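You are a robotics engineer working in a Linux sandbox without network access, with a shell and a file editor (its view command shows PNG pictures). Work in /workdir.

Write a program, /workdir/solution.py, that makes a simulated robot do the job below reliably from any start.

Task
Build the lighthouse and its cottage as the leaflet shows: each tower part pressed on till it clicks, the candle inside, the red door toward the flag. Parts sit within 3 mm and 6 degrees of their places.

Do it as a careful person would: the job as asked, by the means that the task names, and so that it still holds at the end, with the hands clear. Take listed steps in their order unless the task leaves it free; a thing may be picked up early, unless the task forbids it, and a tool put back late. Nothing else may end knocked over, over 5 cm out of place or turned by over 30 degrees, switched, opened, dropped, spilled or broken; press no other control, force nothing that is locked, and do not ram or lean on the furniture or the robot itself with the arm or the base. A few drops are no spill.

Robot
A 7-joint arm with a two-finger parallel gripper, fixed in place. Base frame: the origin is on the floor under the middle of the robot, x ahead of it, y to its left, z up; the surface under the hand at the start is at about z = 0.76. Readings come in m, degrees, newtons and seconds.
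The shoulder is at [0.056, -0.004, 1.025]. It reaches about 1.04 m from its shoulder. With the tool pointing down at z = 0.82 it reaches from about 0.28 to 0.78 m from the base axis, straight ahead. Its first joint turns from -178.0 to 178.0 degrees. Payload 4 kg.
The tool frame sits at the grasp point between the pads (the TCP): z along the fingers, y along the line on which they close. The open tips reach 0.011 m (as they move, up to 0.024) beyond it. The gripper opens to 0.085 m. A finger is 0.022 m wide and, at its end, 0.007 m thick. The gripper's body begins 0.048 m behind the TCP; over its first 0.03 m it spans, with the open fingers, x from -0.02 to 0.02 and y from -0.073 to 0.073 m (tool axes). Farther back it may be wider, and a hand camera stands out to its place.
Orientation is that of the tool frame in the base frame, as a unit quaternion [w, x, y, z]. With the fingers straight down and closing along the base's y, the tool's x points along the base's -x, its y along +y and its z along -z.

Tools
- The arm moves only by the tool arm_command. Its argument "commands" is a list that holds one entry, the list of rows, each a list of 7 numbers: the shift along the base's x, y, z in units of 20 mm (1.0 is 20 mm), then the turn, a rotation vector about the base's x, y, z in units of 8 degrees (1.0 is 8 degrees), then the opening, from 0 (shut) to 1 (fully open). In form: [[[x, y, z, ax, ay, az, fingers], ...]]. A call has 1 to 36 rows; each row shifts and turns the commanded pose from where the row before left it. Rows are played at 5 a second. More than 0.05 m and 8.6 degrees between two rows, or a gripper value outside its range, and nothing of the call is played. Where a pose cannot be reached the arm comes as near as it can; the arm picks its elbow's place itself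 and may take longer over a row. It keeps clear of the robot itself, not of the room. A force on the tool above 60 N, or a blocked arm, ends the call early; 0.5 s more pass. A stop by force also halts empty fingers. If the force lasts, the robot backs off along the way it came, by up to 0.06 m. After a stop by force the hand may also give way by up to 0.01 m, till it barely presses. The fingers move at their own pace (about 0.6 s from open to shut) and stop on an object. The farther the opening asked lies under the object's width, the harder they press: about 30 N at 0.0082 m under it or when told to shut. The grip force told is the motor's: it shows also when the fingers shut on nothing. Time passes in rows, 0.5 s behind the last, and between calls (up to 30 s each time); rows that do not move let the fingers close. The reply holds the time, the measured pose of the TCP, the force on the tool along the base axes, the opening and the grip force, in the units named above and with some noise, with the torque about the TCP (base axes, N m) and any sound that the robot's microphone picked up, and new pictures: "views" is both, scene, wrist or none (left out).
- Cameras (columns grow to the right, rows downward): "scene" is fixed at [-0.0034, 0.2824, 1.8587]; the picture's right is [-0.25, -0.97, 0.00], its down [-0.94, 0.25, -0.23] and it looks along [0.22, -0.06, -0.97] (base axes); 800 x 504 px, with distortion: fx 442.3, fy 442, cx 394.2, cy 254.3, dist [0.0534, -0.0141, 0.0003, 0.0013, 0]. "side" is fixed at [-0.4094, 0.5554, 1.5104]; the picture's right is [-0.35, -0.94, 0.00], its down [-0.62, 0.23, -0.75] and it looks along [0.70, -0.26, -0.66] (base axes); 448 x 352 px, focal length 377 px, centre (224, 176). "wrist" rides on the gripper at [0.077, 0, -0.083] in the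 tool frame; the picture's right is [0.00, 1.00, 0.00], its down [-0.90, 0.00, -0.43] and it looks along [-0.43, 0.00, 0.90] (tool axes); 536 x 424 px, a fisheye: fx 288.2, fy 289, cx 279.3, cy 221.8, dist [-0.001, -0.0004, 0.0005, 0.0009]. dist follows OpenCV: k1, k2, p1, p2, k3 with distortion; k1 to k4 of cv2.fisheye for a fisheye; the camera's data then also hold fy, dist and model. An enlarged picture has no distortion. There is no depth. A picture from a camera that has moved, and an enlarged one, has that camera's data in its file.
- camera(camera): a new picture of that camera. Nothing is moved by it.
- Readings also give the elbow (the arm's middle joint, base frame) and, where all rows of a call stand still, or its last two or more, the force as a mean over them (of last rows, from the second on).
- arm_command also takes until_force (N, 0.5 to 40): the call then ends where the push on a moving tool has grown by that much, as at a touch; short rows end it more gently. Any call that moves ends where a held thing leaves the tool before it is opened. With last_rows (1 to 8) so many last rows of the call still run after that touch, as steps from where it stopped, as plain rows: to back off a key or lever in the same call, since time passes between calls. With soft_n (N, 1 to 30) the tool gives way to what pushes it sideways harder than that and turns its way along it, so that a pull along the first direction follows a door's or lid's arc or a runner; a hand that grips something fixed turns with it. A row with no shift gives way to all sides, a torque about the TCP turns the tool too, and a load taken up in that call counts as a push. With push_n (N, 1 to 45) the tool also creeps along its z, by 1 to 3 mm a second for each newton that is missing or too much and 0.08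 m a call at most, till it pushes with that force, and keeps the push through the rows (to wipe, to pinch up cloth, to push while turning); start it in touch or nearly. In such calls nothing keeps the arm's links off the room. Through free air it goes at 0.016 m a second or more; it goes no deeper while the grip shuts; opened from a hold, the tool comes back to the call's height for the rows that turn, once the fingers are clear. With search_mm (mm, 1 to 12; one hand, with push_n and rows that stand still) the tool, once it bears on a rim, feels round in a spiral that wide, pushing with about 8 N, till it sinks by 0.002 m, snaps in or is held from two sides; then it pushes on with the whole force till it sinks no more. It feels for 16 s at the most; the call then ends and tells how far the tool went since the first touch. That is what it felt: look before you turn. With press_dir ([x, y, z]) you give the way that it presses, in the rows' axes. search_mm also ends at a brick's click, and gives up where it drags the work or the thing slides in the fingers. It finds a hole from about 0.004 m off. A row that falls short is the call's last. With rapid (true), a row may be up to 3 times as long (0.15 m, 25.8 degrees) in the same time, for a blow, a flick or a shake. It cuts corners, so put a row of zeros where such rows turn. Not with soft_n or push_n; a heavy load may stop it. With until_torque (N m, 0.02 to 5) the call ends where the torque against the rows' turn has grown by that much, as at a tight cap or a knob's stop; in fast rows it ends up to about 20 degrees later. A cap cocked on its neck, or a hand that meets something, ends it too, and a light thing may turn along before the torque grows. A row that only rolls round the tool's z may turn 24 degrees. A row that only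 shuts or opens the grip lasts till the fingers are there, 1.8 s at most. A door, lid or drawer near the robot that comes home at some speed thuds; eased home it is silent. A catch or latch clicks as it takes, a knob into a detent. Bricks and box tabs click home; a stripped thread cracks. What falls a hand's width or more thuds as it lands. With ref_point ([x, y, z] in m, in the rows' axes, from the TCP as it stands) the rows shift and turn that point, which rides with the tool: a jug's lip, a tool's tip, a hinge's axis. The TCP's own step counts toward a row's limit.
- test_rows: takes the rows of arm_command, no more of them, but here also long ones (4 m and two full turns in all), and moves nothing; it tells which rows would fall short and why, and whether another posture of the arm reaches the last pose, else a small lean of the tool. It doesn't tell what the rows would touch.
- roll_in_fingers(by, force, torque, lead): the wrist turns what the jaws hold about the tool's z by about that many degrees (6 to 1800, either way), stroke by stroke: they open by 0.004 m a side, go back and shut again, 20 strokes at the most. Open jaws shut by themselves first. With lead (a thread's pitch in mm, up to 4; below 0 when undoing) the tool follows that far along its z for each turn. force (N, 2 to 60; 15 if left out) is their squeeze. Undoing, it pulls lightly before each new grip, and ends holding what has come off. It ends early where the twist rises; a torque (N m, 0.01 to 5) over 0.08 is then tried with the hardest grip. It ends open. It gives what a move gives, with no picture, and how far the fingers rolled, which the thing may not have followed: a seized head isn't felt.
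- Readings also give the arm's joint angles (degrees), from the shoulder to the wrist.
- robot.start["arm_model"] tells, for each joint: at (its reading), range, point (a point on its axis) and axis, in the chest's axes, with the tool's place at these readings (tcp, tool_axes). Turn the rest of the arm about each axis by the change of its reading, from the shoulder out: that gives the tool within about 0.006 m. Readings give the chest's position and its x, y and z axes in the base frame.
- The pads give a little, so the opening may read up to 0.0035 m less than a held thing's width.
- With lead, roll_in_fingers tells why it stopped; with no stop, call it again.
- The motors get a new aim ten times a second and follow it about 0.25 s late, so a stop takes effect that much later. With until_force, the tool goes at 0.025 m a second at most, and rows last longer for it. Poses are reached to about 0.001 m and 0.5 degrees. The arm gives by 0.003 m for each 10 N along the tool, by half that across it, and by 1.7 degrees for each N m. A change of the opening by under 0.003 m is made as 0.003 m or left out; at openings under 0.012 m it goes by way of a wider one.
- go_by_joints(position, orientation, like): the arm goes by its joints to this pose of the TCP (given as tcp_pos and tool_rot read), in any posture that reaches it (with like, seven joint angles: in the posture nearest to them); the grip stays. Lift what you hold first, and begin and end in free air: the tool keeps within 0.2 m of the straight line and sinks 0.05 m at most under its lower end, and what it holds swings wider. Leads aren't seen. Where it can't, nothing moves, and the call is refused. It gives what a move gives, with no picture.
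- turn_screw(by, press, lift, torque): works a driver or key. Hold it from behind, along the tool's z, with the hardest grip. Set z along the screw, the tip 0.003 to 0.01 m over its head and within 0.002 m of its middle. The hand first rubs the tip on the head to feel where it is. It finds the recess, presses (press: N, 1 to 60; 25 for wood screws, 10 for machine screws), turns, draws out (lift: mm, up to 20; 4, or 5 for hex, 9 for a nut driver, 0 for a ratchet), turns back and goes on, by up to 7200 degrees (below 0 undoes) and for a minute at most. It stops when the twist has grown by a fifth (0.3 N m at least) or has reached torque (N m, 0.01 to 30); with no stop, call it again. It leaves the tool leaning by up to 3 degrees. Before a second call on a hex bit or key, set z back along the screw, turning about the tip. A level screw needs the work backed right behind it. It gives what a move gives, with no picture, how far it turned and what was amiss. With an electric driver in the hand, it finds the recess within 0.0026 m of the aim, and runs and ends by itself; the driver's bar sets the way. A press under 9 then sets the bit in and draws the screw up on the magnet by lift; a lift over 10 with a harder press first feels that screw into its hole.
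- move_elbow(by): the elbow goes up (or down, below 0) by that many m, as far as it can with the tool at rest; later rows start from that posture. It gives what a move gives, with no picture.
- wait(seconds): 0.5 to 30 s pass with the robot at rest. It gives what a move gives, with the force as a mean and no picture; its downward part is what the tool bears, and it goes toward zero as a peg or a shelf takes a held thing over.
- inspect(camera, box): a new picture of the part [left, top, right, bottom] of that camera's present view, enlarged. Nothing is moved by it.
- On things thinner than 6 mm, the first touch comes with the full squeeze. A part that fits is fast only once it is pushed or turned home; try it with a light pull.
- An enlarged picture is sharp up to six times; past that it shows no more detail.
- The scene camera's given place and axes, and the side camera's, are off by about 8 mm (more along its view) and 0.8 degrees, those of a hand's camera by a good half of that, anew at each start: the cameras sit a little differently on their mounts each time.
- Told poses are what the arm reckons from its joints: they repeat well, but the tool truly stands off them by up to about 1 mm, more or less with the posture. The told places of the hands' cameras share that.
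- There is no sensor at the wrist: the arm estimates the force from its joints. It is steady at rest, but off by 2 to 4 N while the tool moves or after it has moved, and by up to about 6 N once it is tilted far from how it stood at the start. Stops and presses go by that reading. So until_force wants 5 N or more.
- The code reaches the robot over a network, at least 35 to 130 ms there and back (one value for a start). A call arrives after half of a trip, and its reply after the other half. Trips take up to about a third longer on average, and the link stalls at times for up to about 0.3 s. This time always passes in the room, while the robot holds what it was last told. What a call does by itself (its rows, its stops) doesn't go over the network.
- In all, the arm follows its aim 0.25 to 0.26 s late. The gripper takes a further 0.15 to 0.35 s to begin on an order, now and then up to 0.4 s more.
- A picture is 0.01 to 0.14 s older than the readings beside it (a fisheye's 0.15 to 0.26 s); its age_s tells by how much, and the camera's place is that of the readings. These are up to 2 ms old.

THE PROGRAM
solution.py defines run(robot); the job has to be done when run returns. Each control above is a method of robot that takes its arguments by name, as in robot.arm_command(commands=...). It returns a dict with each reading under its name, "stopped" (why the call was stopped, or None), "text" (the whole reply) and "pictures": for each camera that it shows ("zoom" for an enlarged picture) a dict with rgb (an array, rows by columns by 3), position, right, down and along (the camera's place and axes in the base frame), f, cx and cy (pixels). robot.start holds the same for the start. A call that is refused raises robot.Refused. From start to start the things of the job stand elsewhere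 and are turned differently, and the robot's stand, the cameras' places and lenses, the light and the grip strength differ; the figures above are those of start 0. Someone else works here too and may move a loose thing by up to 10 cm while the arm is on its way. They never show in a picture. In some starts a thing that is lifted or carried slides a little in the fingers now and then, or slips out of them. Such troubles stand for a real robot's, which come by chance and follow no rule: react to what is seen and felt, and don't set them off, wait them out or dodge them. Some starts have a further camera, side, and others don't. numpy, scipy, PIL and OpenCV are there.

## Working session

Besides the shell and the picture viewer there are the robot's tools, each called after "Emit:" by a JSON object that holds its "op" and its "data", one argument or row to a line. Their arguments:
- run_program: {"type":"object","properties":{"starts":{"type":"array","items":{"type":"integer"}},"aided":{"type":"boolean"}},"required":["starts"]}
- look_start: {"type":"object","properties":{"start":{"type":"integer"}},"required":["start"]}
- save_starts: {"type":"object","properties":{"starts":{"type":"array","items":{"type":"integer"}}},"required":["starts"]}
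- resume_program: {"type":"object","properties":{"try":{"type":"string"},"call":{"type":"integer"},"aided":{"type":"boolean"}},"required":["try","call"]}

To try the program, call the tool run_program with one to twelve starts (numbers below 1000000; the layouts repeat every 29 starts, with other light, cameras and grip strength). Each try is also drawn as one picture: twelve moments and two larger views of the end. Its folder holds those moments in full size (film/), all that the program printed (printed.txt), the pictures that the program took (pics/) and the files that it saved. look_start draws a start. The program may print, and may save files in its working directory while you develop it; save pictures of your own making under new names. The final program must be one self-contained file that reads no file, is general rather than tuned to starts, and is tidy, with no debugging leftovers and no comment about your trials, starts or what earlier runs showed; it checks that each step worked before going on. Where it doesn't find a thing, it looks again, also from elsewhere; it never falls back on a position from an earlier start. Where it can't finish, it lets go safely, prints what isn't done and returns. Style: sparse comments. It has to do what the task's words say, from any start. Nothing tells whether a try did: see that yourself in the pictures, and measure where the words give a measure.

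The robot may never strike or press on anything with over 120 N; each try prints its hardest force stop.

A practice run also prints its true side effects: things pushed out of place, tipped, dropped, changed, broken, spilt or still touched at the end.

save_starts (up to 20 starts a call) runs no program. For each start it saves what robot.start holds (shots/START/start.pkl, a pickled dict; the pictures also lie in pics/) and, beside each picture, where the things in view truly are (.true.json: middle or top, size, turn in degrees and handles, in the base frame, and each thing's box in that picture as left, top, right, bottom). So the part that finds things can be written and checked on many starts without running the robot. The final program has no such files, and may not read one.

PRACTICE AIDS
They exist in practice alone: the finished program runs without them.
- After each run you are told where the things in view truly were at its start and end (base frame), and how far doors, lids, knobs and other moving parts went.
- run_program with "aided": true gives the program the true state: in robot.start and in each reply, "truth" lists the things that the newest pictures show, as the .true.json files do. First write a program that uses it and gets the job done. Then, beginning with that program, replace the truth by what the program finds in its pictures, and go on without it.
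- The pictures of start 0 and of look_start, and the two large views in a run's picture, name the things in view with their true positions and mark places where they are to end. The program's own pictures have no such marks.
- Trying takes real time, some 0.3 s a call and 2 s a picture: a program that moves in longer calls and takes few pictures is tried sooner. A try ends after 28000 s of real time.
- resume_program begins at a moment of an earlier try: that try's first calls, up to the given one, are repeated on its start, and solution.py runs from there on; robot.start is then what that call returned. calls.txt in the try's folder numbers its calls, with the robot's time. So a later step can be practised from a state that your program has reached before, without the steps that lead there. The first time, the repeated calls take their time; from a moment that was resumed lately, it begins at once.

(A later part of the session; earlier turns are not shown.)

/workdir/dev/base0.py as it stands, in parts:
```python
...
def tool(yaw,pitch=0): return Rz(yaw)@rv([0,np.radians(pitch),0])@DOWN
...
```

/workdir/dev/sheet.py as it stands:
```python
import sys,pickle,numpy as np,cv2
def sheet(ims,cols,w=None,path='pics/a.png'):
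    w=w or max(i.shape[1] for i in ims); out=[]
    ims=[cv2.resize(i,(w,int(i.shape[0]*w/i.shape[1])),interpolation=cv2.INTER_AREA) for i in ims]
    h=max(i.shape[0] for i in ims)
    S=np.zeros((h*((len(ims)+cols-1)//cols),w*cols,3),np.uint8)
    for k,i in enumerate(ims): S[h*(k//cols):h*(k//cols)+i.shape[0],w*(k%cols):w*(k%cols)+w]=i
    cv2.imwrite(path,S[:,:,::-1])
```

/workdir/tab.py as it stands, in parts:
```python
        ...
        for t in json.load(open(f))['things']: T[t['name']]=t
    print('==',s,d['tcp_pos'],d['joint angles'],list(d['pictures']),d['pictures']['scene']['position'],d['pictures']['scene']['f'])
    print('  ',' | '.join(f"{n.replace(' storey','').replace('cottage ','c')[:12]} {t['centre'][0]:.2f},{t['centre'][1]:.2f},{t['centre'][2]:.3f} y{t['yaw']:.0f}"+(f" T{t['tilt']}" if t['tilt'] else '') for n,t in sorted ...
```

View /workdir/pics/a.png

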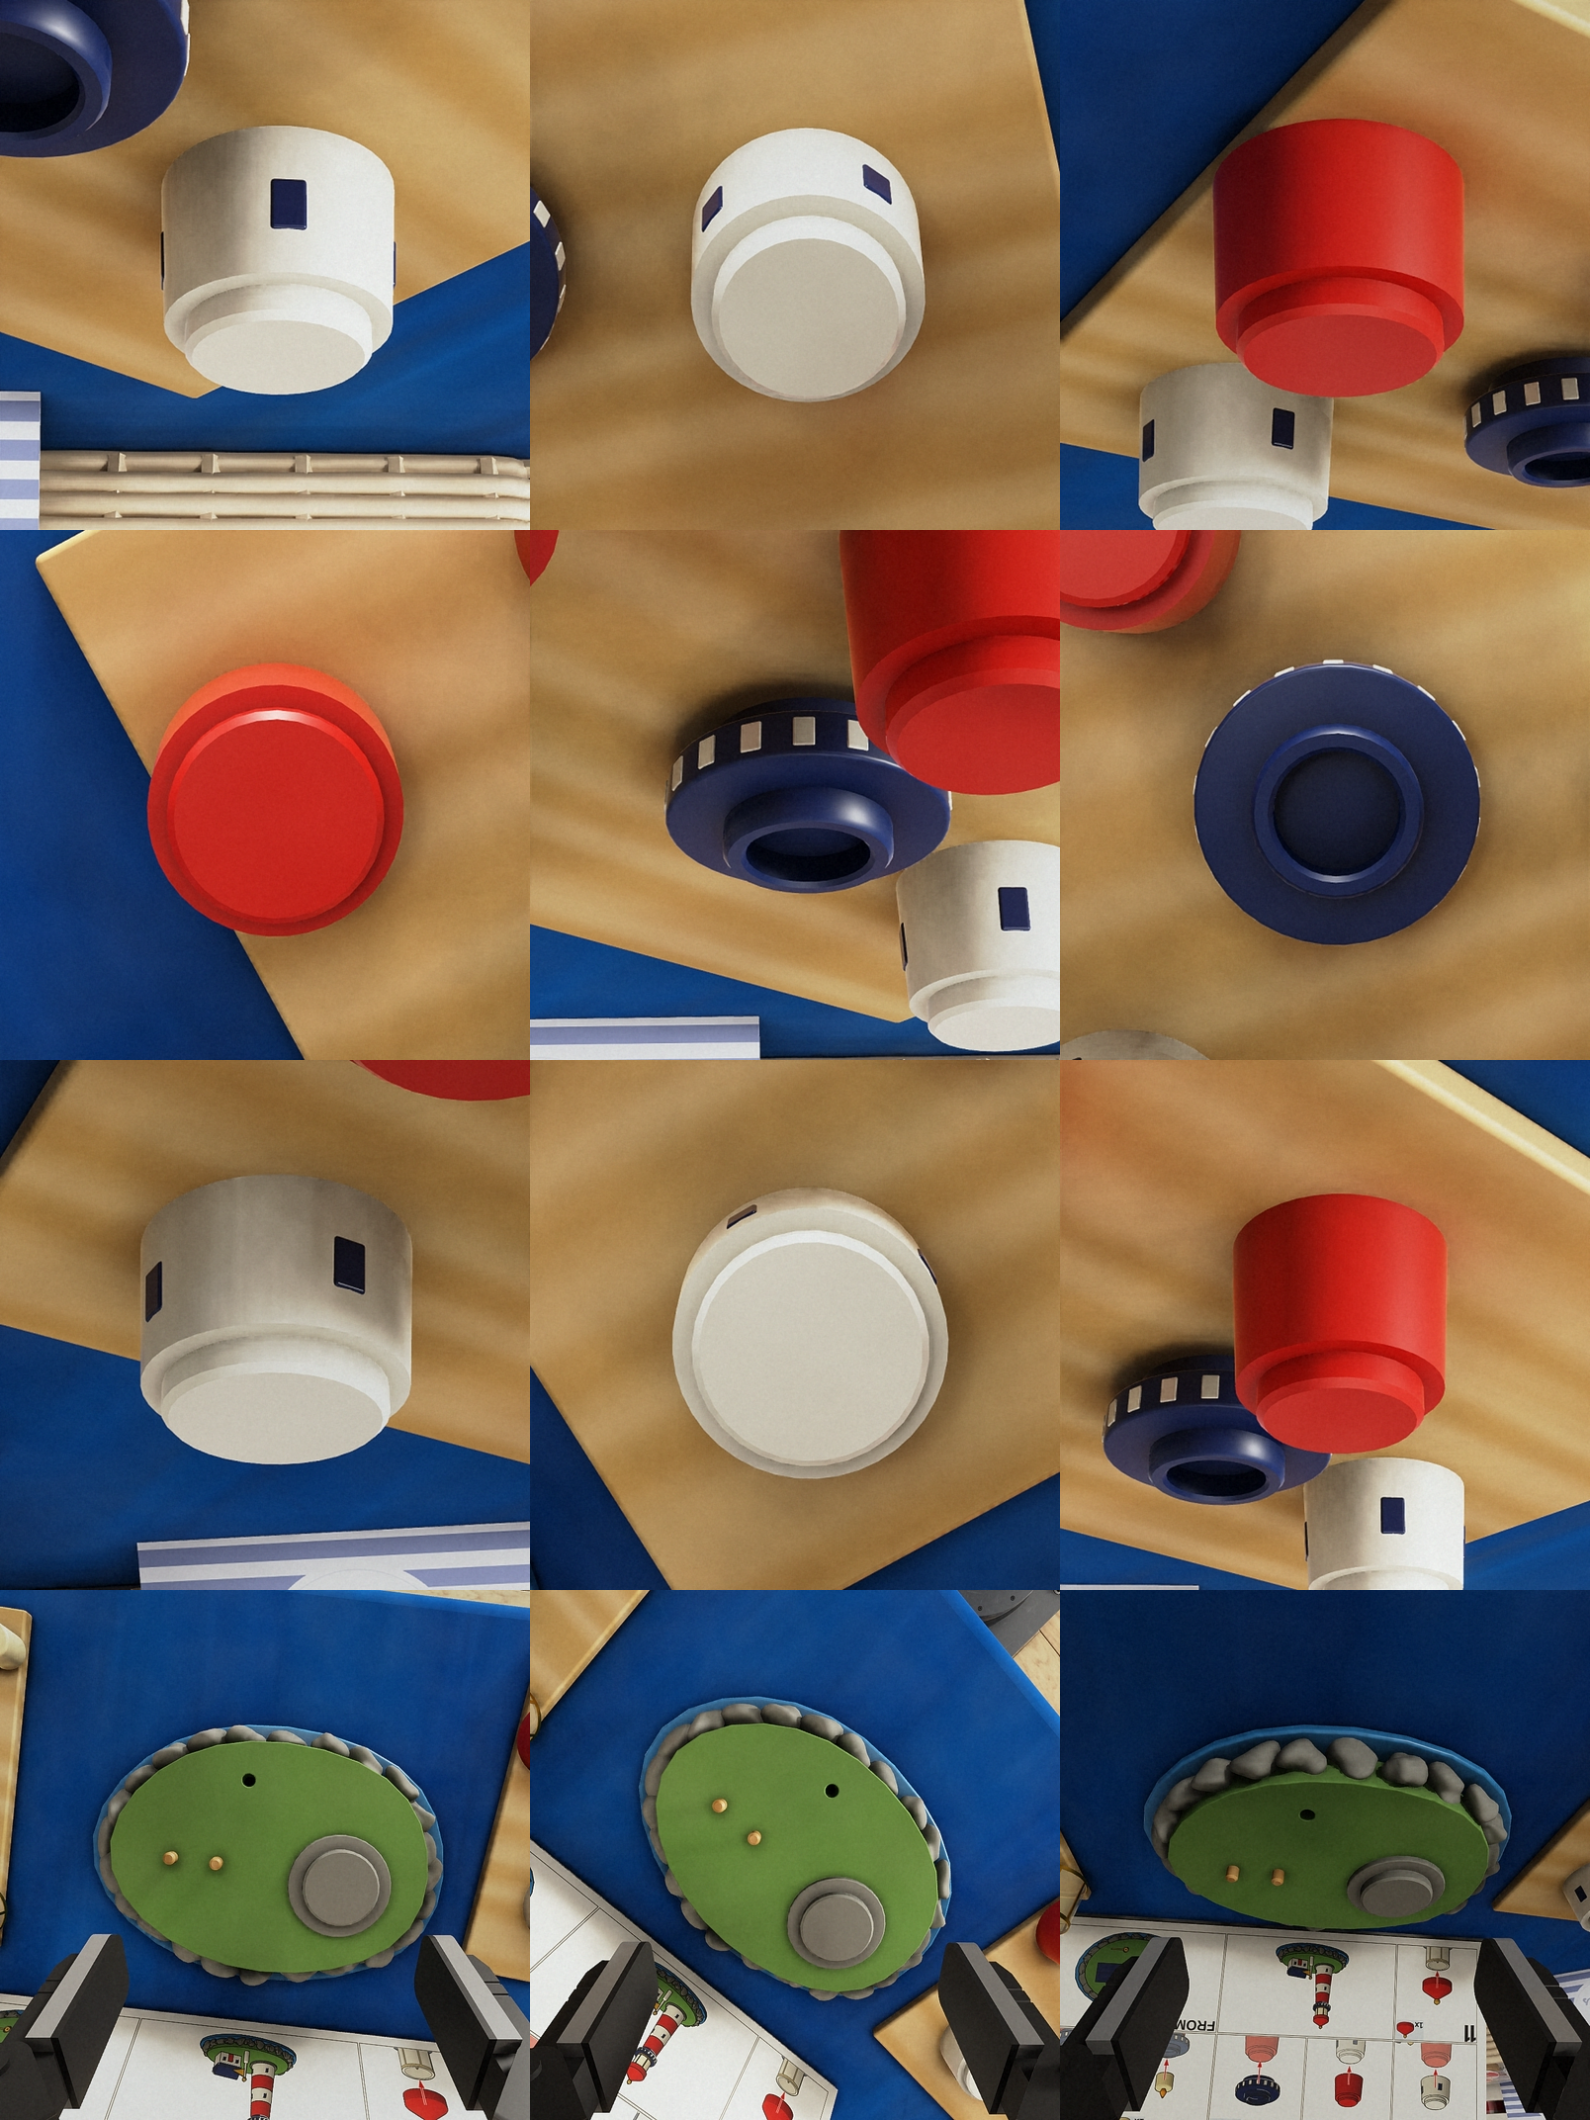

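View /workdir/pics/b.png

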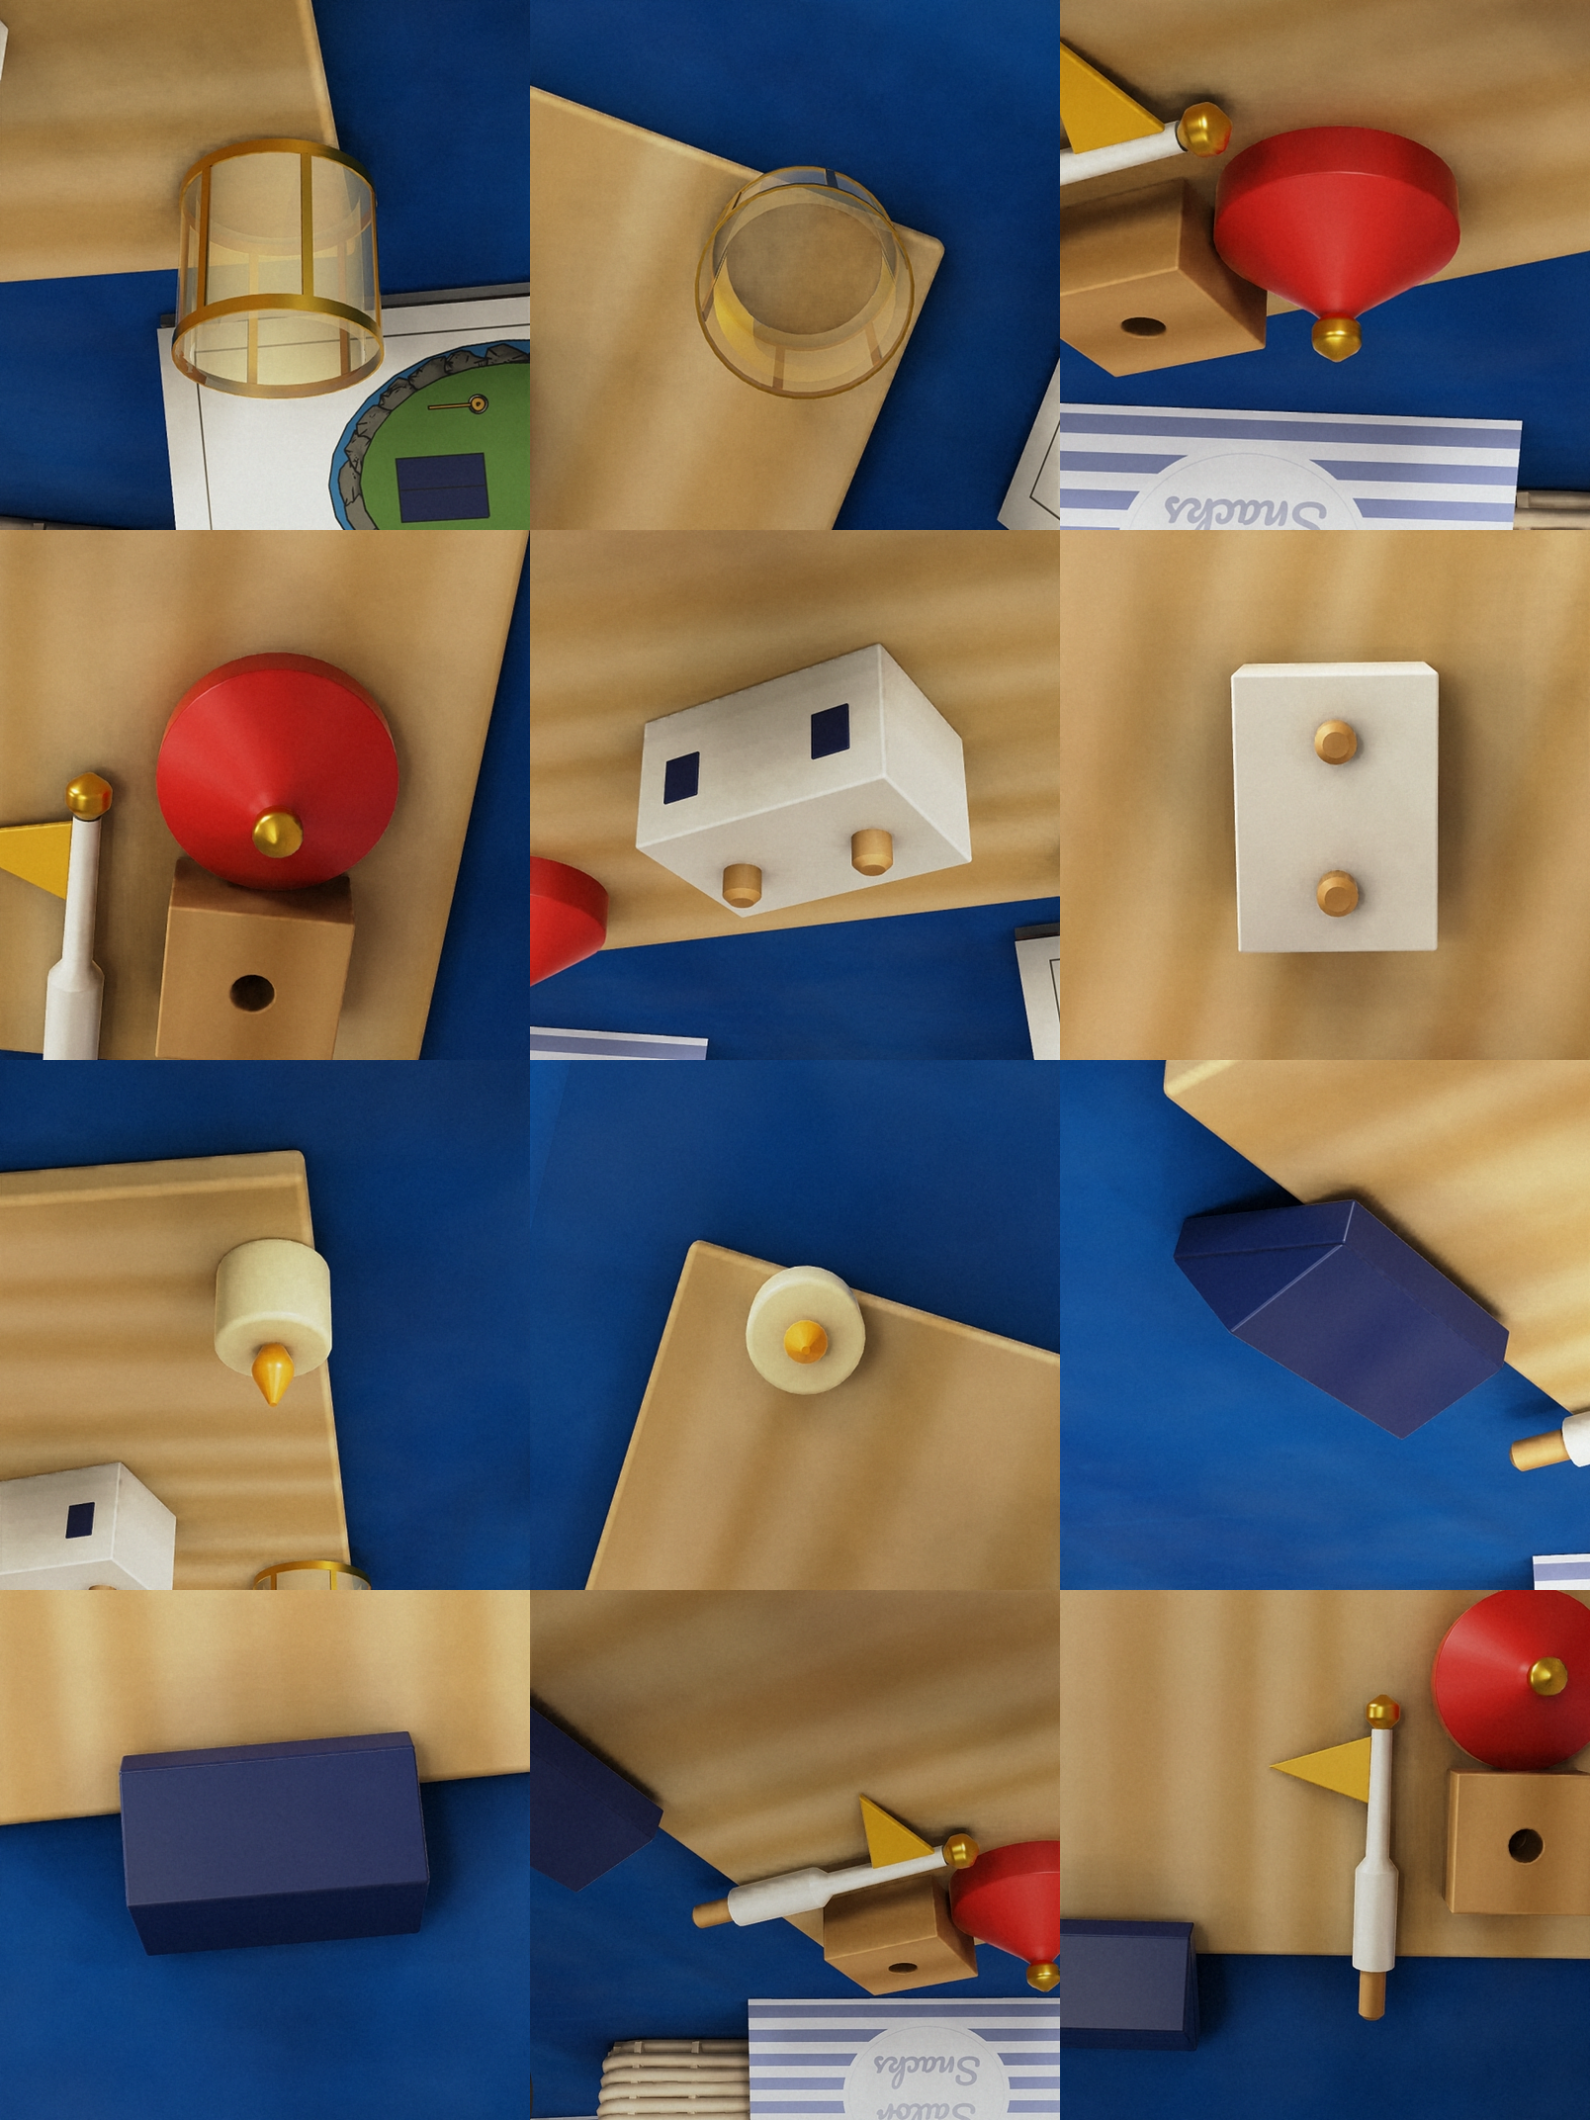

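```bash
cd /workdir; mkdir -p src; cat > src/a_geom.py <<'E'
"""Builds the toy lighthouse of the leaflet, guided by the hand camera."""
import itertools

import cv2
import numpy as np
from scipy.spatial import ConvexHull
from scipy.spatial.transform import Rotation

MM = 0.001
X, Y, Z = np.eye(3)


# ---------------------------------------------------------------- geometry

def unit(v):
    v = np.asarray(v, float)
    return v / np.maximum(np.linalg.norm(v, axis=-1, keepdims=True), 1e-12)


def spin(vector):
    return cv2.Rodrigues(np.asarray(vector, float))[0]


def turn(axis, degrees):
    return spin(unit(axis) * np.radians(degrees))


def rotvec(R):
    return Rotation.from_matrix(R).as_rotvec()


def angle(a, b):
    return float(np.degrees(np.arccos(np.clip(unit(a) @ unit(b), -1, 1))))


def swing(a, b):
    """The shortest turn that takes direction a to direction b."""
    axis = np.cross(a, b)
    if np.linalg.norm(axis) < 1e-9:
        axis = np.cross(a, X if abs(a[0]) < 0.9 else Y)
    return turn(axis, angle(a, b))


def heading(v):
    return float(np.degrees(np.arctan2(v[1], v[0])))


def wrap(degrees, period=360):
    return (degrees + period / 2) % period - period / 2


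def level(v):
    return np.array([v[0], v[1], 0.0])


class Pose:
    def __init__(self, R=None, p=(0, 0, 0)):
        self.R = np.eye(3) if R is None else np.array(R, float)
        self.p = np.array(p, float)

    def __matmul__(self, other):
        return Pose(self.R @ other.R, self.R @ other.p + self.p)

    def __call__(self, points):
        return np.asarray(points, float) @ self.R.T + self.p

    def into(self, points):
        return (np.asarray(points, float) - self.p) @ self.R

    def inv(self):
        return Pose(self.R.T, -self.R.T @ self.p)

    def shifted(self, v):
        return Pose(self.R, self.p + v)

    def turned(self, R, about):
        return Pose(R @ self.R, about + R @ (self.p - about))

    def toward(self, other, share):
        return Pose(spin(rotvec(other.R @ self.R.T) * share) @ self.R, self.p + (other.p - self.p) * share)

    def apart(self, other):
        return (float(np.linalg.norm(other.p - self.p)),
                float(np.degrees(np.linalg.norm(rotvec(other.R @ self.R.T)))))


class Cone:
    """A solid frustum on an axis along z."""

    def __init__(self, at, r0, z0, r1, z1):
        self.at, self.r0, self.z0, self.z1 = np.array([*at, 0.0]), r0, z0, z1
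        self.slope = (r1 - r0) / (z1 - z0)

    def distance(self, points):
        x, y, z = (points - self.at).T
        side = (np.hypot(x, y) - self.r0 - self.slope * (np.clip(z, self.z0, self.z1) - self.z0))
        side = side / np.hypot(1, self.slope)
        ends = np.maximum(self.z0 - z, z - self.z1)
        return np.where((side > 0) & (ends > 0), np.hypot(side, ends), np.maximum(side, ends))

    def hides(self, points, eye, slack):
        p, d = points - self.at, eye - points
        dz = np.where(np.abs(d[:, 2]) < 1e-9, 1e-9, d[:, 2])
        trim = min(slack, (self.z1 - self.z0) / 4)
        a, b = (self.z0 + trim - p[:, 2]) / dz, (self.z1 - trim - p[:, 2]) / dz
        first, last = np.maximum(np.minimum(a, b), 0), np.minimum(np.maximum(a, b), 1)
        r, dr = self.r0 - slack + self.slope * (p[:, 2] - self.z0), self.slope * dz
        A = d[:, 0] ** 2 + d[:, 1] ** 2 - dr ** 2
        B = p[:, 0] * d[:, 0] + p[:, 1] * d[:, 1] - r * dr
        C = p[:, 0] ** 2 + p[:, 1] ** 2 - r ** 2
        t = np.stack([first, last, np.clip(-B / np.maximum(A, 1e-12), first, last)])
        return (first < last) & ((A * t + 2 * B) * t + C < 0).any(0)

    def outline(self, eye):
        """The two lines along which the side turns away from the eye."""
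        e = eye - self.at
        cosine = (self.r0 + self.slope * (e[2] - self.z0)) / max(np.hypot(e[0], e[1]), 1e-9)
        if abs(cosine) > 0.97:
            return []
        r1 = self.r0 + self.slope * (self.z1 - self.z0)
        sides = np.arctan2(e[1], e[0]) + np.array([-1, 1]) * np.arccos(cosine)
        outs = [np.array([np.cos(a), np.sin(a), 0]) for a in sides]
        return [(self.at + o * self.r0 + Z * self.z0, self.at + o * r1 + Z * self.z1) for o in outs]


class Block:
    """A convex solid with flat faces."""

    def __init__(self, corners):
        self.corners = np.array(corners, float)
        self.hull = ConvexHull(self.corners)
        planes = np.unique(self.hull.equations.round(7), axis=0)
        self.normals, self.offsets = planes[:, :3], planes[:, 3]

    def distance(self, points):
        return (points @ self.normals.T + self.offsets).max(1)

    def hides(self, points, eye, slack):
        out = points @ self.normals.T + self.offsets + slack
        rate = (eye - points) @ self.normals.T
        t = -out / np.where(np.abs(rate) < 1e-12, 1e-12, rate)
        return np.where(rate < 0, t, 0).max(1).clip(0) < np.where(rate >= 0, t, 1).min(1).clip(None, 1)

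    def creases(self):
        hull = self.hull
        for i, (face, near) in enumerate(zip(hull.simplices, hull.neighbors)):
            for k, j in enumerate(near):
                if j > i and hull.equations[i, :3] @ hull.equations[j, :3] < 0.99:
                    yield self.corners[np.delete(face, k)]


def box(xs, ys, zs):
    return np.array(list(itertools.product(xs, ys, zs)), float)


def along(a, b, step):
    n = max(1, int(np.linalg.norm(b - a) / step))
    return a + np.outer((np.arange(n) + 0.5) / n, b - a), np.tile(unit(b - a), (n, 1))


def circle(n):
    a = np.arange(n) * 2 * np.pi / n
    return np.stack([np.cos(a), np.sin(a), 0 * a], 1)


class Shape:
    """Solids, edges and coloured surface points of a thing. It is described in mm and kept in m."""

    def __init__(self, step=1.5):
        self.step = step * MM
        self.solids = []
        self.points, self.tangents = np.zeros((0, 3)), np.zeros((0, 3))
        self.skin, self.colours = np.zeros((0, 3)), np.zeros(0, str)

    def _edge(self, points, tangents):
        self.points, self.tangents = np.vstack([self.points, points]), np.vstack([self.tangents, tangents])

    def _cover(self, points, colour):
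        self.skin = np.vstack([self.skin, points])
        self.colours = np.append(self.colours, [colour] * len(points))

    def _patch(self, corners, colour):
        n = int(max(np.linalg.norm(corners - np.roll(corners, 1, 0), axis=1)) / (3 * self.step)) + 2
        shares = [(i, j, n - i - j) for i in range(n + 1) for j in range(n + 1 - i)]
        self._cover(np.array(shares) / n @ corners, colour)

    def ring(self, r, z, at=(0, 0)):
        out = circle(max(12, int(2 * np.pi * r * MM / self.step)))
        self._edge((out * r + [*at, z]) * MM, np.cross(Z, out))
        return self

    def lathe(self, profile, colour="", at=(0, 0), rings=None):
        """A turned body; profile holds (radius, height) from below, rings the places with a sharp edge."""
        for i in range(len(profile)) if rings is None else rings:
            self.ring(*profile[i], at)
        closed = np.array([(0, profile[0][1]), *profile, (0, profile[-1][1])], float) * MM
        for a, b in zip(closed, closed[1:]):
            if b[1] > a[1]:
                self.solids.append(Cone(np.array(at) * MM, *a, *b))
            for r, z in np.linspace(a, b, int(np.linalg.norm(b - a) / (2.5 * self.step)) + 1, endpoint=False):
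                out = circle(int(2 * np.pi * r / (2.5 * self.step)) + 3)
                self._cover(out * r + [at[0] * MM, at[1] * MM, z], colour)
        return self

    def block(self, corners, colour="", edges=True):
        solid = Block(np.array(corners, float) * MM)
        self.solids.append(solid)
        for a, b in solid.creases() if edges else ():
            self._edge(*along(a, b, self.step))
        for face in solid.hull.simplices:
            self._patch(solid.corners[face], colour)
        return self

    def line(self, *corners):
        corners = np.array(corners, float) * MM
        for a, b in zip(corners, corners[1:]):
            self._edge(*along(a, b, self.step))
        return self

    def edges(self, eye):
        lines = [along(a, b, self.step) for s in self.solids if isinstance(s, Cone)
                 for a, b in s.outline(eye) if np.linalg.norm(b - a) > 2 * self.step]
        return (np.vstack([self.points] + [p for p, _ in lines]),
                np.vstack([self.tangents] + [t for _, t in lines]))

    def hides(self, points, eye, slack=0.15 * MM):
        hidden = np.zeros(len(points), bool)
        for solid in self.solids:
            hidden |= solid.hides(points, eye, slack)
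        return hidden

    def distance(self, points):
        return np.min([solid.distance(points) for solid in self.solids], 0)
E
cat > dev/vis0.py <<'E'
import sys,pickle
exec(open('/workdir/src/a_geom.py').read())
sys.path.insert(0,'/workdir/dev')
from sheet import sheet
class View:
    def __init__(s,pic,tool=None):
        s.rgb=pic['rgb']; s.f=pic['f']; s.c=np.array([pic['cx'],pic['cy']]); s.tool=tool
        s.told=Pose(np.stack([pic['right'],pic['down'],pic['along']],1),pic['position']); s.pose=s.told
        lab=cv2.cvtColor(s.rgb.astype(np.float32)/255,cv2.COLOR_RGB2Lab)
        lab=cv2.GaussianBlur(lab,(0,0),0.9)
        s.gx=cv2.Sobel(lab,-1,1,0,scale=1/8); s.gy=cv2.Sobel(lab,-1,0,1,scale=1/8)
        s.noise=float(np.median(np.sqrt((s.gx**2+s.gy**2).sum(2))))
    def mount(s,fix):
        s.pose=s.tool@fix@s.tool.inv()@s.told
    def project(s,P):
        q=s.pose.into(P); return q[...,:2]/q[...,2:]*s.f+s.c
def peaks(v,uv,n,L):
    d=np.arange(-L-1,L+2,dtype=np.float32)
    m=(uv[:,None]+d[None,:,None]*n[:,None]).astype(np.float32)
    gx=cv2.remap(v.gx,m,None,cv2.INTER_LINEAR); gy=cv2.remap(v.gy,m,None,cv2.INTER_LINEAR)
    nx,ny=n[:,0,None,None],n[:,1,None,None]
    a=np.linalg.norm(gx*nx+gy*ny,axis=2); b=np.linalg.norm(gy*nx-gx*ny,axis=2)
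    l,c,r=a[:,:-2],a[:,1:-1],a[:,2:]
    g=np.maximum(c-2*b[:,1:-1]-1.5*v.noise,0)*((c>l)&(c>=r))
    off=d[1:-1]+np.clip(0.5*(l-r)/np.minimum(l-2*c+r,-1e-6),-.5,.5)
    return off,g/(g+2.0)
def samples(shape,pose,v):
    eye=pose.into(v.pose.p); P,T=shape.edges(eye); ok=~shape.hides(P,eye)
    W=pose(P); uv=v.project(W); t=v.project(W+1e-4*T@pose.R.T)-uv
    h,w=v.rgb.shape[:2]; ok&=(uv>3).all(1)&(uv<[w-4,h-4]).all(1)
    n=unit(t)[:,::-1]*[1,-1]
    return P,W,uv,n,ok
def draw(shape,pose,v,img=None,k=1):
    img=cv2.resize(v.rgb,None,fx=k,fy=k,interpolation=cv2.INTER_CUBIC) if img is None else img
    P,W,uv,n,ok=samples(shape,pose,v)
    for p in uv[ok]: cv2.circle(img,tuple(np.round(((p+.5)*k-.5)*16).astype(int)),14,(0,255,0),-1,cv2.LINE_AA,4)
    return img
E
cat > dev/dims.py <<'E'
exec(open('/workdir/dev/vis0.py').read())
# frozen sample counts, so that sizes can be differentiated
_cache=[];_mode=[None,0]
import builtins
def int(x):
    if _mode[0]=='rec': _cache.append(builtins.int(x)); return _cache[-1]
    if _mode[0]=='play': _mode[1]+=1; return _cache[_mode[1]-1]
    return builtins.int(x)
Shape._patch=lambda *a:None
Shape._cover=lambda *a:None
def storey(d): return Shape().lathe([(d['r0'],0),(d['r1'],d['h']),(d['rs'],d['h']),(d['rs'],d['hc']),(d['rt'],d['H'])])
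def gallery(d): return Shape().lathe([(d['r0'],0),(d['r0'],d['h0']),(d['r1'],d['h0']),(d['r1'],d['h1']),(d['rs'],d['h1']),(d['rs'],d['hc']),(d['rt'],d['H'])]).ring(d['ri'],d['H'])
def lantern(d):
    s=Shape().lathe([(d['r'],0),(d['r'],d['H'])]).ring(d['r'],d['b0']).ring(d['r'],d['b1']); return s
def dome(d): return Shape().lathe([(d['r0'],0),(d['r1'],d['h0']),(d['r2'],d['h1'])],rings=[0,1]).lathe([(3,d['h1']),(d['rk'],d['k0']),(d['rk'],d['k1']),(1,d['H'])],rings=[1,2])
def candle(d): return Shape().lathe([(d['r'],0),(d['r'],d['h'])]).lathe([(2,d['h']),(d['rf'],d['hf']),(d['rt'],d['H'])],rings=[1])
def cottage(d):
    s=Shape().block(box([-d['a'],d['a']],[-d['b'],d['b']],[0,d['h']]))
    for x in(-1,1):
        s.lathe([(d['r'],d['h']),(d['r'],d['hc']),(d['rt'],d['H'])],at=(x*d['px'],0))
        for y in(-1,1):
            y=y*(d['b']+.1); s.line(*[(x*u,y,w) for u,w in((d['w0'],d['z0']),(d['w1'],d['z0']),(d['w1'],d['z1']),(d['w0'],d['z1']),(d['w0'],d['z0']))])
    return s
def roof(d):
    s=Shape(); a,b=d['a'],d['b']
    s.solids.append(Block(np.array([*box([-a,a],[-b,b],[0,d['h']]),(-a,0,d['H']),(a,0,d['H'])])*MM))
    for x in(-a,a): s.line((x,-b,0),(x,b,0),(x,b,d['h']),(x,0,d['H']),(x,-b,d['h']),(x,-b,0))
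    for y,z in((-b,0),(b,0),(b,d['h']),(-b,d['h']),(0,d['H'])): s.line((-a,y,z),(a,y,z))
    return s
def flag(d):
    s=Shape().lathe([(3,0),(d['rp'],1.5),(d['rp'],d['hp']),(d['rs'],d['hp']),(d['rs'],d['hs']),(d['r'],d['hn']),(d['r'],d['k0']-2.5),(d['rk'],d['k0']),(d['rk'],d['k1']),(1.5,d['H'])],rings=[0,3,4,6,9])
    s.line((3,0,d['f0']),(d['fx'],0,d['ft']),(3,0,d['f1'])); return s
def island(d):
    s=Shape(); at=(d['tx'],d['ty'])
    s.lathe([(d['r0'],0),(d['r1'],d['h']),(d['rs'],d['h']),(d['rs'],d['hc']),(d['rt'],d['H'])],at=at)
    for x in(-1,1): s.lathe([(d['r'],0),(d['r'],d['pc']),(d['prt'],d['pH'])],at=(d['cx']+x*d['px'],d['cy']))
    s.ring(d['rh'],0,(d['hx'],d['hy'])); return s
M={'large white storey':(storey,dict(r0=29,r1=27,h=31,rs=23,hc=37.5,rt=21.5,H=39)),
'large red storey':(storey,dict(r0=27,r1=25,h=31,rs=21,hc=37.5,rt=19.5,H=39)),
'small white storey':(storey,dict(r0=25,r1=23,h=31,rs=19,hc=37.5,rt=17.5,H=39)),
'small red storey':(storey,dict(r0=23,r1=21,h=31,rs=17,hc=37.5,rt=15.5,H=39)),
'blue gallery':(gallery,dict(r0=21,h0=9,r1=28.5,h1=17,rs=16.5,hc=23.5,rt=15,H=25,ri=13)),
'clear lantern':(lantern,dict(r=21,H=38,b0=3,b1=35)),
'red dome':(dome,dict(r0=25.5,r1=25.5,h0=11,r2=3,h1=28,rk=5,k0=31,k1=35,H=38)),
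'battery candle':(candle,dict(r=12,h=18,rf=4,hf=24,rt=.7,H=33)),
'white cottage':(cottage,dict(a=28,b=19.5,h=29,r=4,hc=35.5,rt=2.5,H=37,px=14.5,w0=14,w1=22,z0=11,z1=21)),
'blue cottage roof':(roof,dict(a=30,b=22,h=10,H=26)),
'yellow flag pole':(flag,dict(rp=4,hp=14,rs=6.5,hs=44,r=3,hn=48,k0=92,rk=5,k1=96,H=99,f0=66,f1=86,fx=33.5,ft=76)),
'rocky island':(island,dict(tx=-55,ty=10,r0=33,r1=33,h=3,rs=25,hc=9.5,rt=23.5,H=11,cx=45,cy=10,px=15,r=4,pc=7,prt=2.5,pH=9,rh=4.5,hx=13,hy=-48)),
}
if __name__=='__main__':
    V=pickle.load(open('runs/004_start2/views.pkl','rb')); st=pickle.load(open('shots/2/start.pkl','rb'))
    import json,glob
    T={t['name']:t for f in glob.glob('shots/2/pics/*.true.json') for t in json.load(open(f))['things']}
    views=[(v['name'],View(v['pic'],Pose(v['R'],v['p']))) for v in V]
    poses={}
    for n in M:
        t=T[n]; poses[n]=Pose(turn(Z,t['yaw']),[*t['centre'][:2],0.769])
    poses['rocky island'].p[2]=0.79
    ims=[draw(M[n][0](M[n][1]),poses[n],v) for n,v in views]
    sheet([ims[i] for i in (0,1,2,15,16,18,25,26,27)],3,400)
E
python3 dev/dims.py
```

```text
Traceback (most recent call last):
  File "/workdir/dev/dims.py", line 60, in <module>
    ims=[draw(M[n][0](M[n][1]),poses[n],v) for n,v in views]
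         ~~~~^^^^^^^^^^^^^^^^^^^^^^^^^^^^^
  File "<string>", line 36, in draw
TypeError: Cannot interpret '<function int at 0x7f7acf197880>' as a data type
```

View /workdir/pics/a.png

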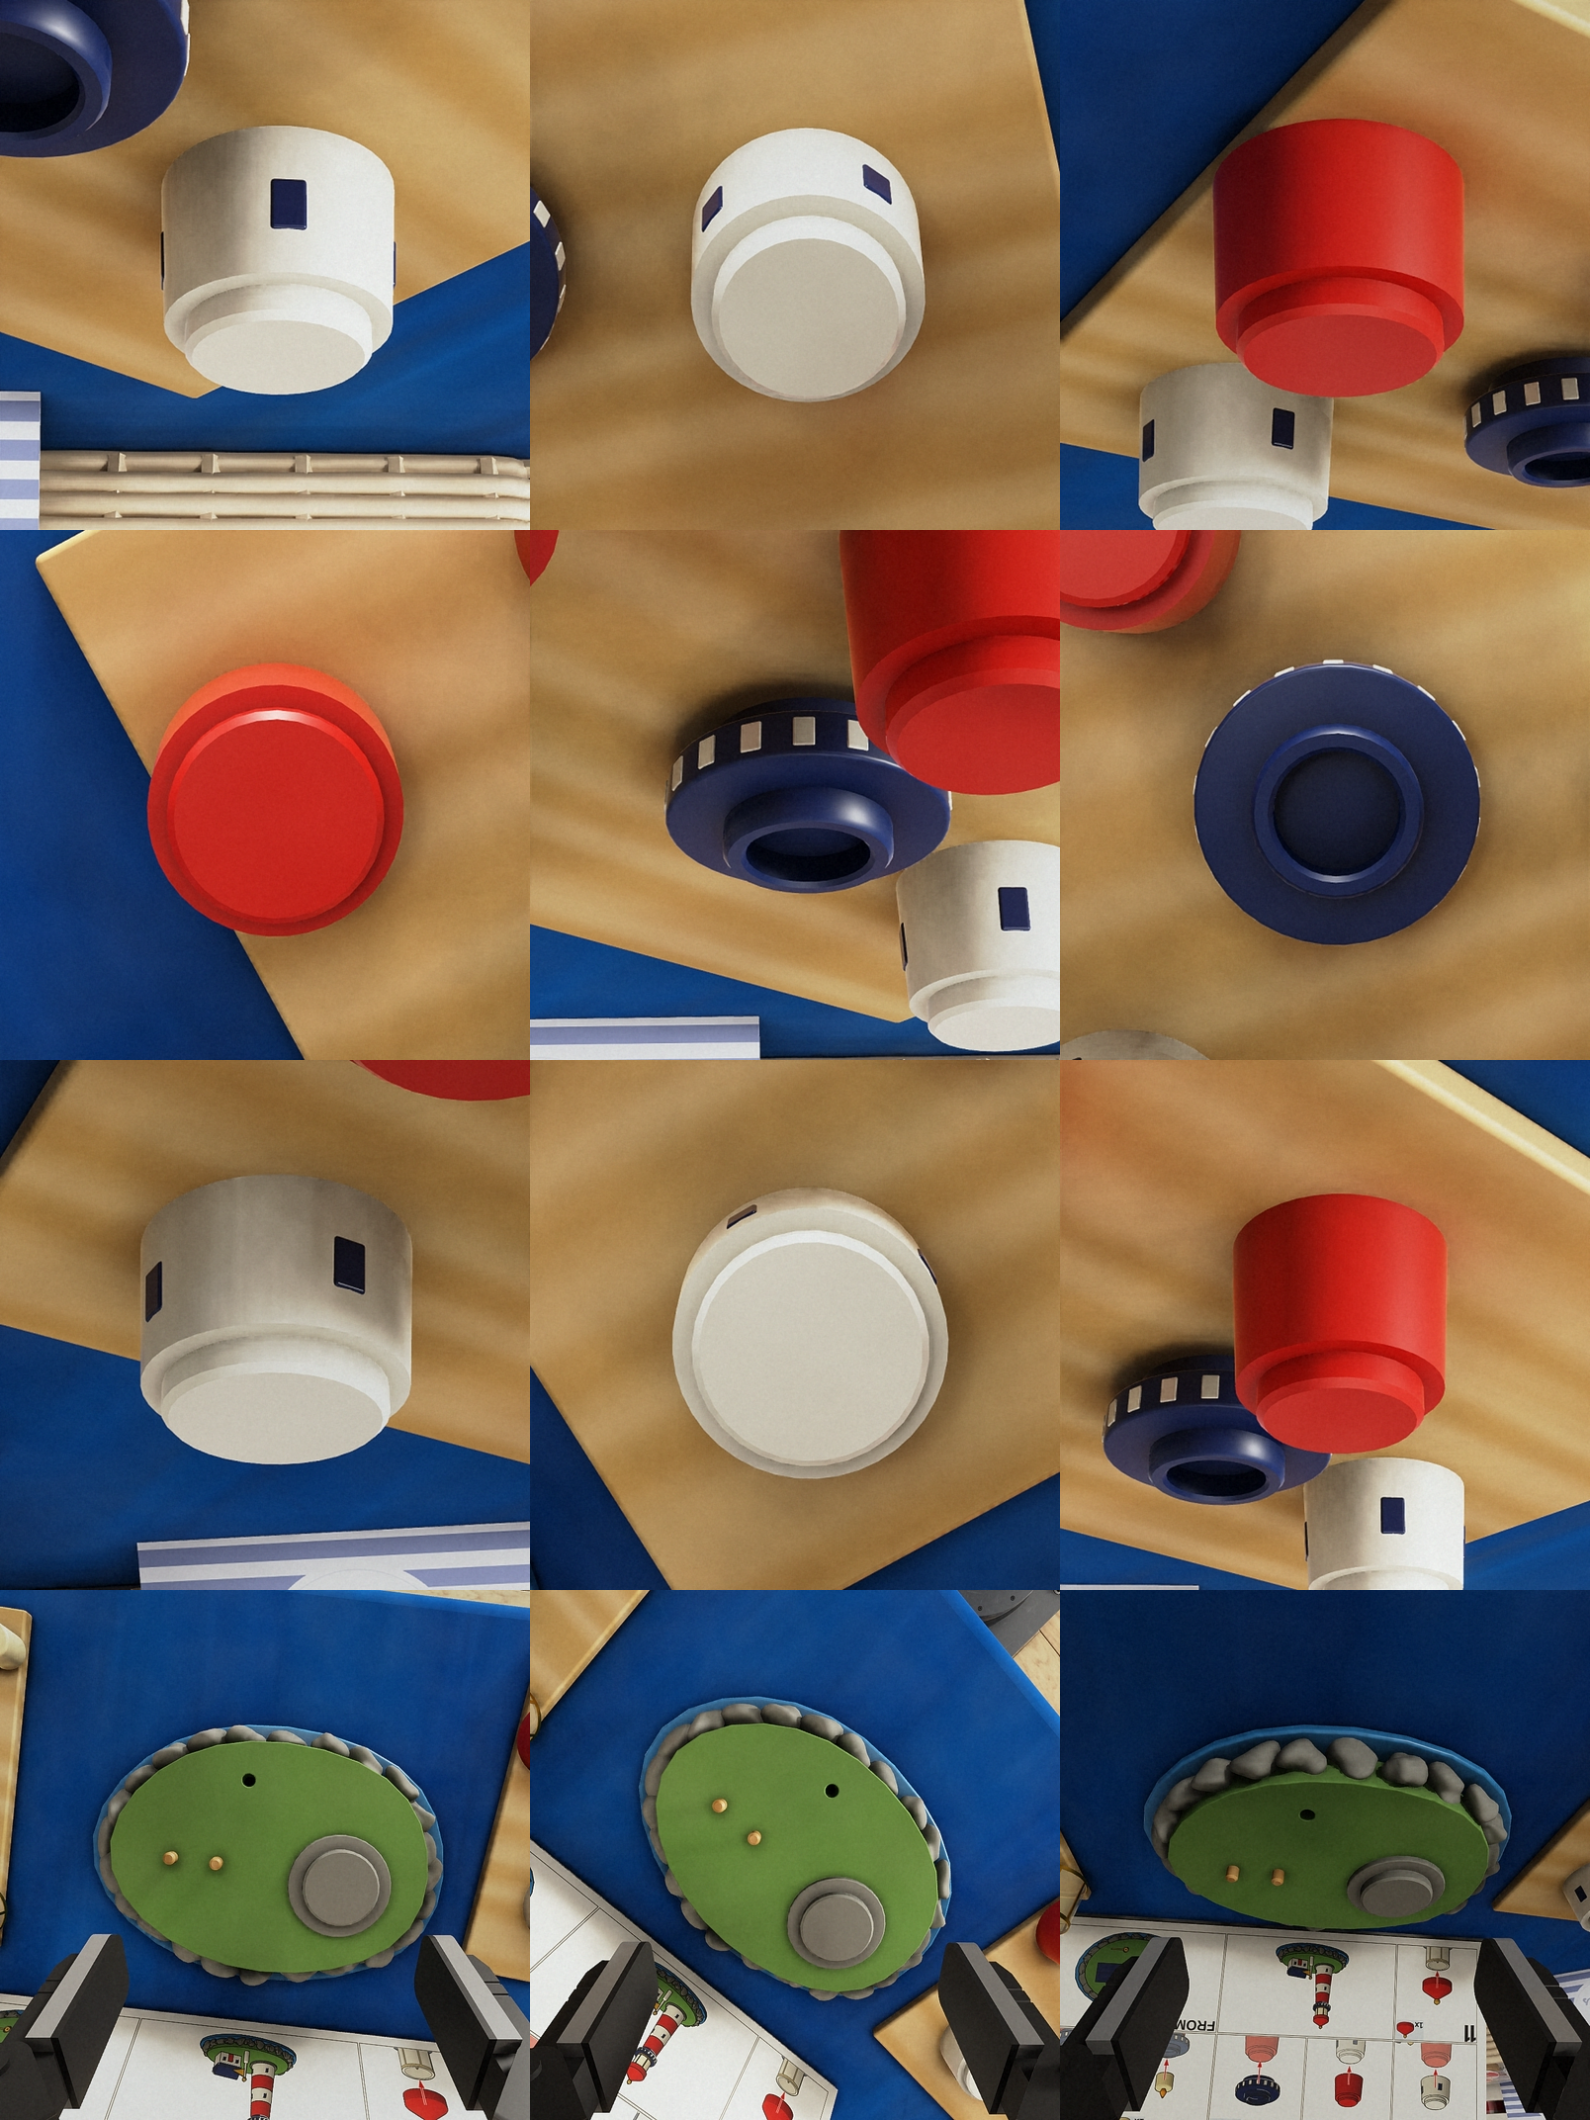

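```bash
cd /workdir; sed -i 's/astype(int)/astype(np.int32)/' dev/vis0.py; cat > dev/ba.py <<'E'
__name__='x'
exec(open('/workdir/dev/dims.py').read())
import json,glob,copy
V=pickle.load(open('runs/004_start2/views.pkl','rb'))
T={t['name']:t for f in glob.glob('shots/2/pics/*.true.json') for t in json.load(open(f))['things']}
views=[(v['name'],View(v['pic'],Pose(v['R'],v['p']))) for v in V]
poses={}
for n in M:
    t=T[n]; poses[n]=Pose(turn(Z,t['yaw']),[*t['centre'][:2],0.769])
poses['rocky island'].p[2]=0.79
R=turn(Z,T['blue cottage roof']['yaw']); 
n='blue cottage roof'; R=turn(turn(Z,-47)@Y,17)@R; poses[n]=Pose(R,np.array(T[n]['centre'])-R@[0,0,.013])
n='yellow flag pole'; ax=turn(Z,-47)@-X; px=turn(Z,-47)@-Y; px=unit(px-0.2*Z); R=np.stack([px,np.cross(ax,px),ax],1); poses[n]=Pose(R,np.array(T[n]['centre'])-R@[.0135,0,.0495])
def shift(n,v,L=45):
    P,W,uv,nn,ok=samples(M[n][0](M[n][1]),poses[n],v); uv,nn=uv[ok],nn[ok]
    gx=cv2.GaussianBlur(v.gx,(0,0),1.5);gy=cv2.GaussianBlur(v.gy,(0,0),1.5)
    g=np.mgrid[-L:L+1,-L:L+1].reshape(2,-1).T
    m=(uv[None,::2]+g[:,None]).astype(np.float32)
    a=np.linalg.norm(cv2.remap(gx,m,None,1)*nn[::2,0,None]+cv2.remap(gy,m,None,1)*nn[::2,1,None],axis=2)
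    return g[(a/(a+1.5)).mean(1).argmax()],W[ok].mean(0)
from scipy.optimize import least_squares
obs=[(v,*shift(n,v)) for n,v in views if 'storey' in n or 'dome' in n or 'candle' in n or n=='white cottage']
tg=[v.project(c)+s for v,s,c in obs]
def res(x):
    f=Pose(spin(x[:3]),x[3:]); o=[]
    for (v,s,c),t in zip(obs,tg): v.mount(f); o.append(v.project(c)-t)
    return np.concatenate(o+[x[:3]*100])
x=least_squares(res,np.zeros(6),loss='soft_l1',x_scale=.01).x; print(np.degrees(x[:3]),x[3:]*1e3,np.abs(res(x)).round())
fix=Pose(spin(x[:3]),x[3:])
for n,v in views: v.mount(fix)
pickle.dump((fix.R,fix.p),open('dev/fix2.pkl','wb'))
ims=[draw(M[n][0](M[n][1]),poses[n],v) for n,v in views]
sheet([ims[i] for i in (0,6,7,15,18,19,22,25,28,31,32,35)],4,400)
E
python3 dev/ba.py
```

```text
[ 0.7197907  -1.6555924  -0.52535475] [ 9.69627347 -1.25538271 -5.87454783] [5. 1. 3. 1. 5. 4. 1. 1. 3. 7. 6. 4. 3. 0. 4. 0. 7. 4. 1. 2. 5. 3. 5. 7.
 0. 2. 2. 9. 0. 0. 2. 1. 4. 5. 2. 2. 0. 3. 1. 4. 3. 3. 1. 3. 1.]
```

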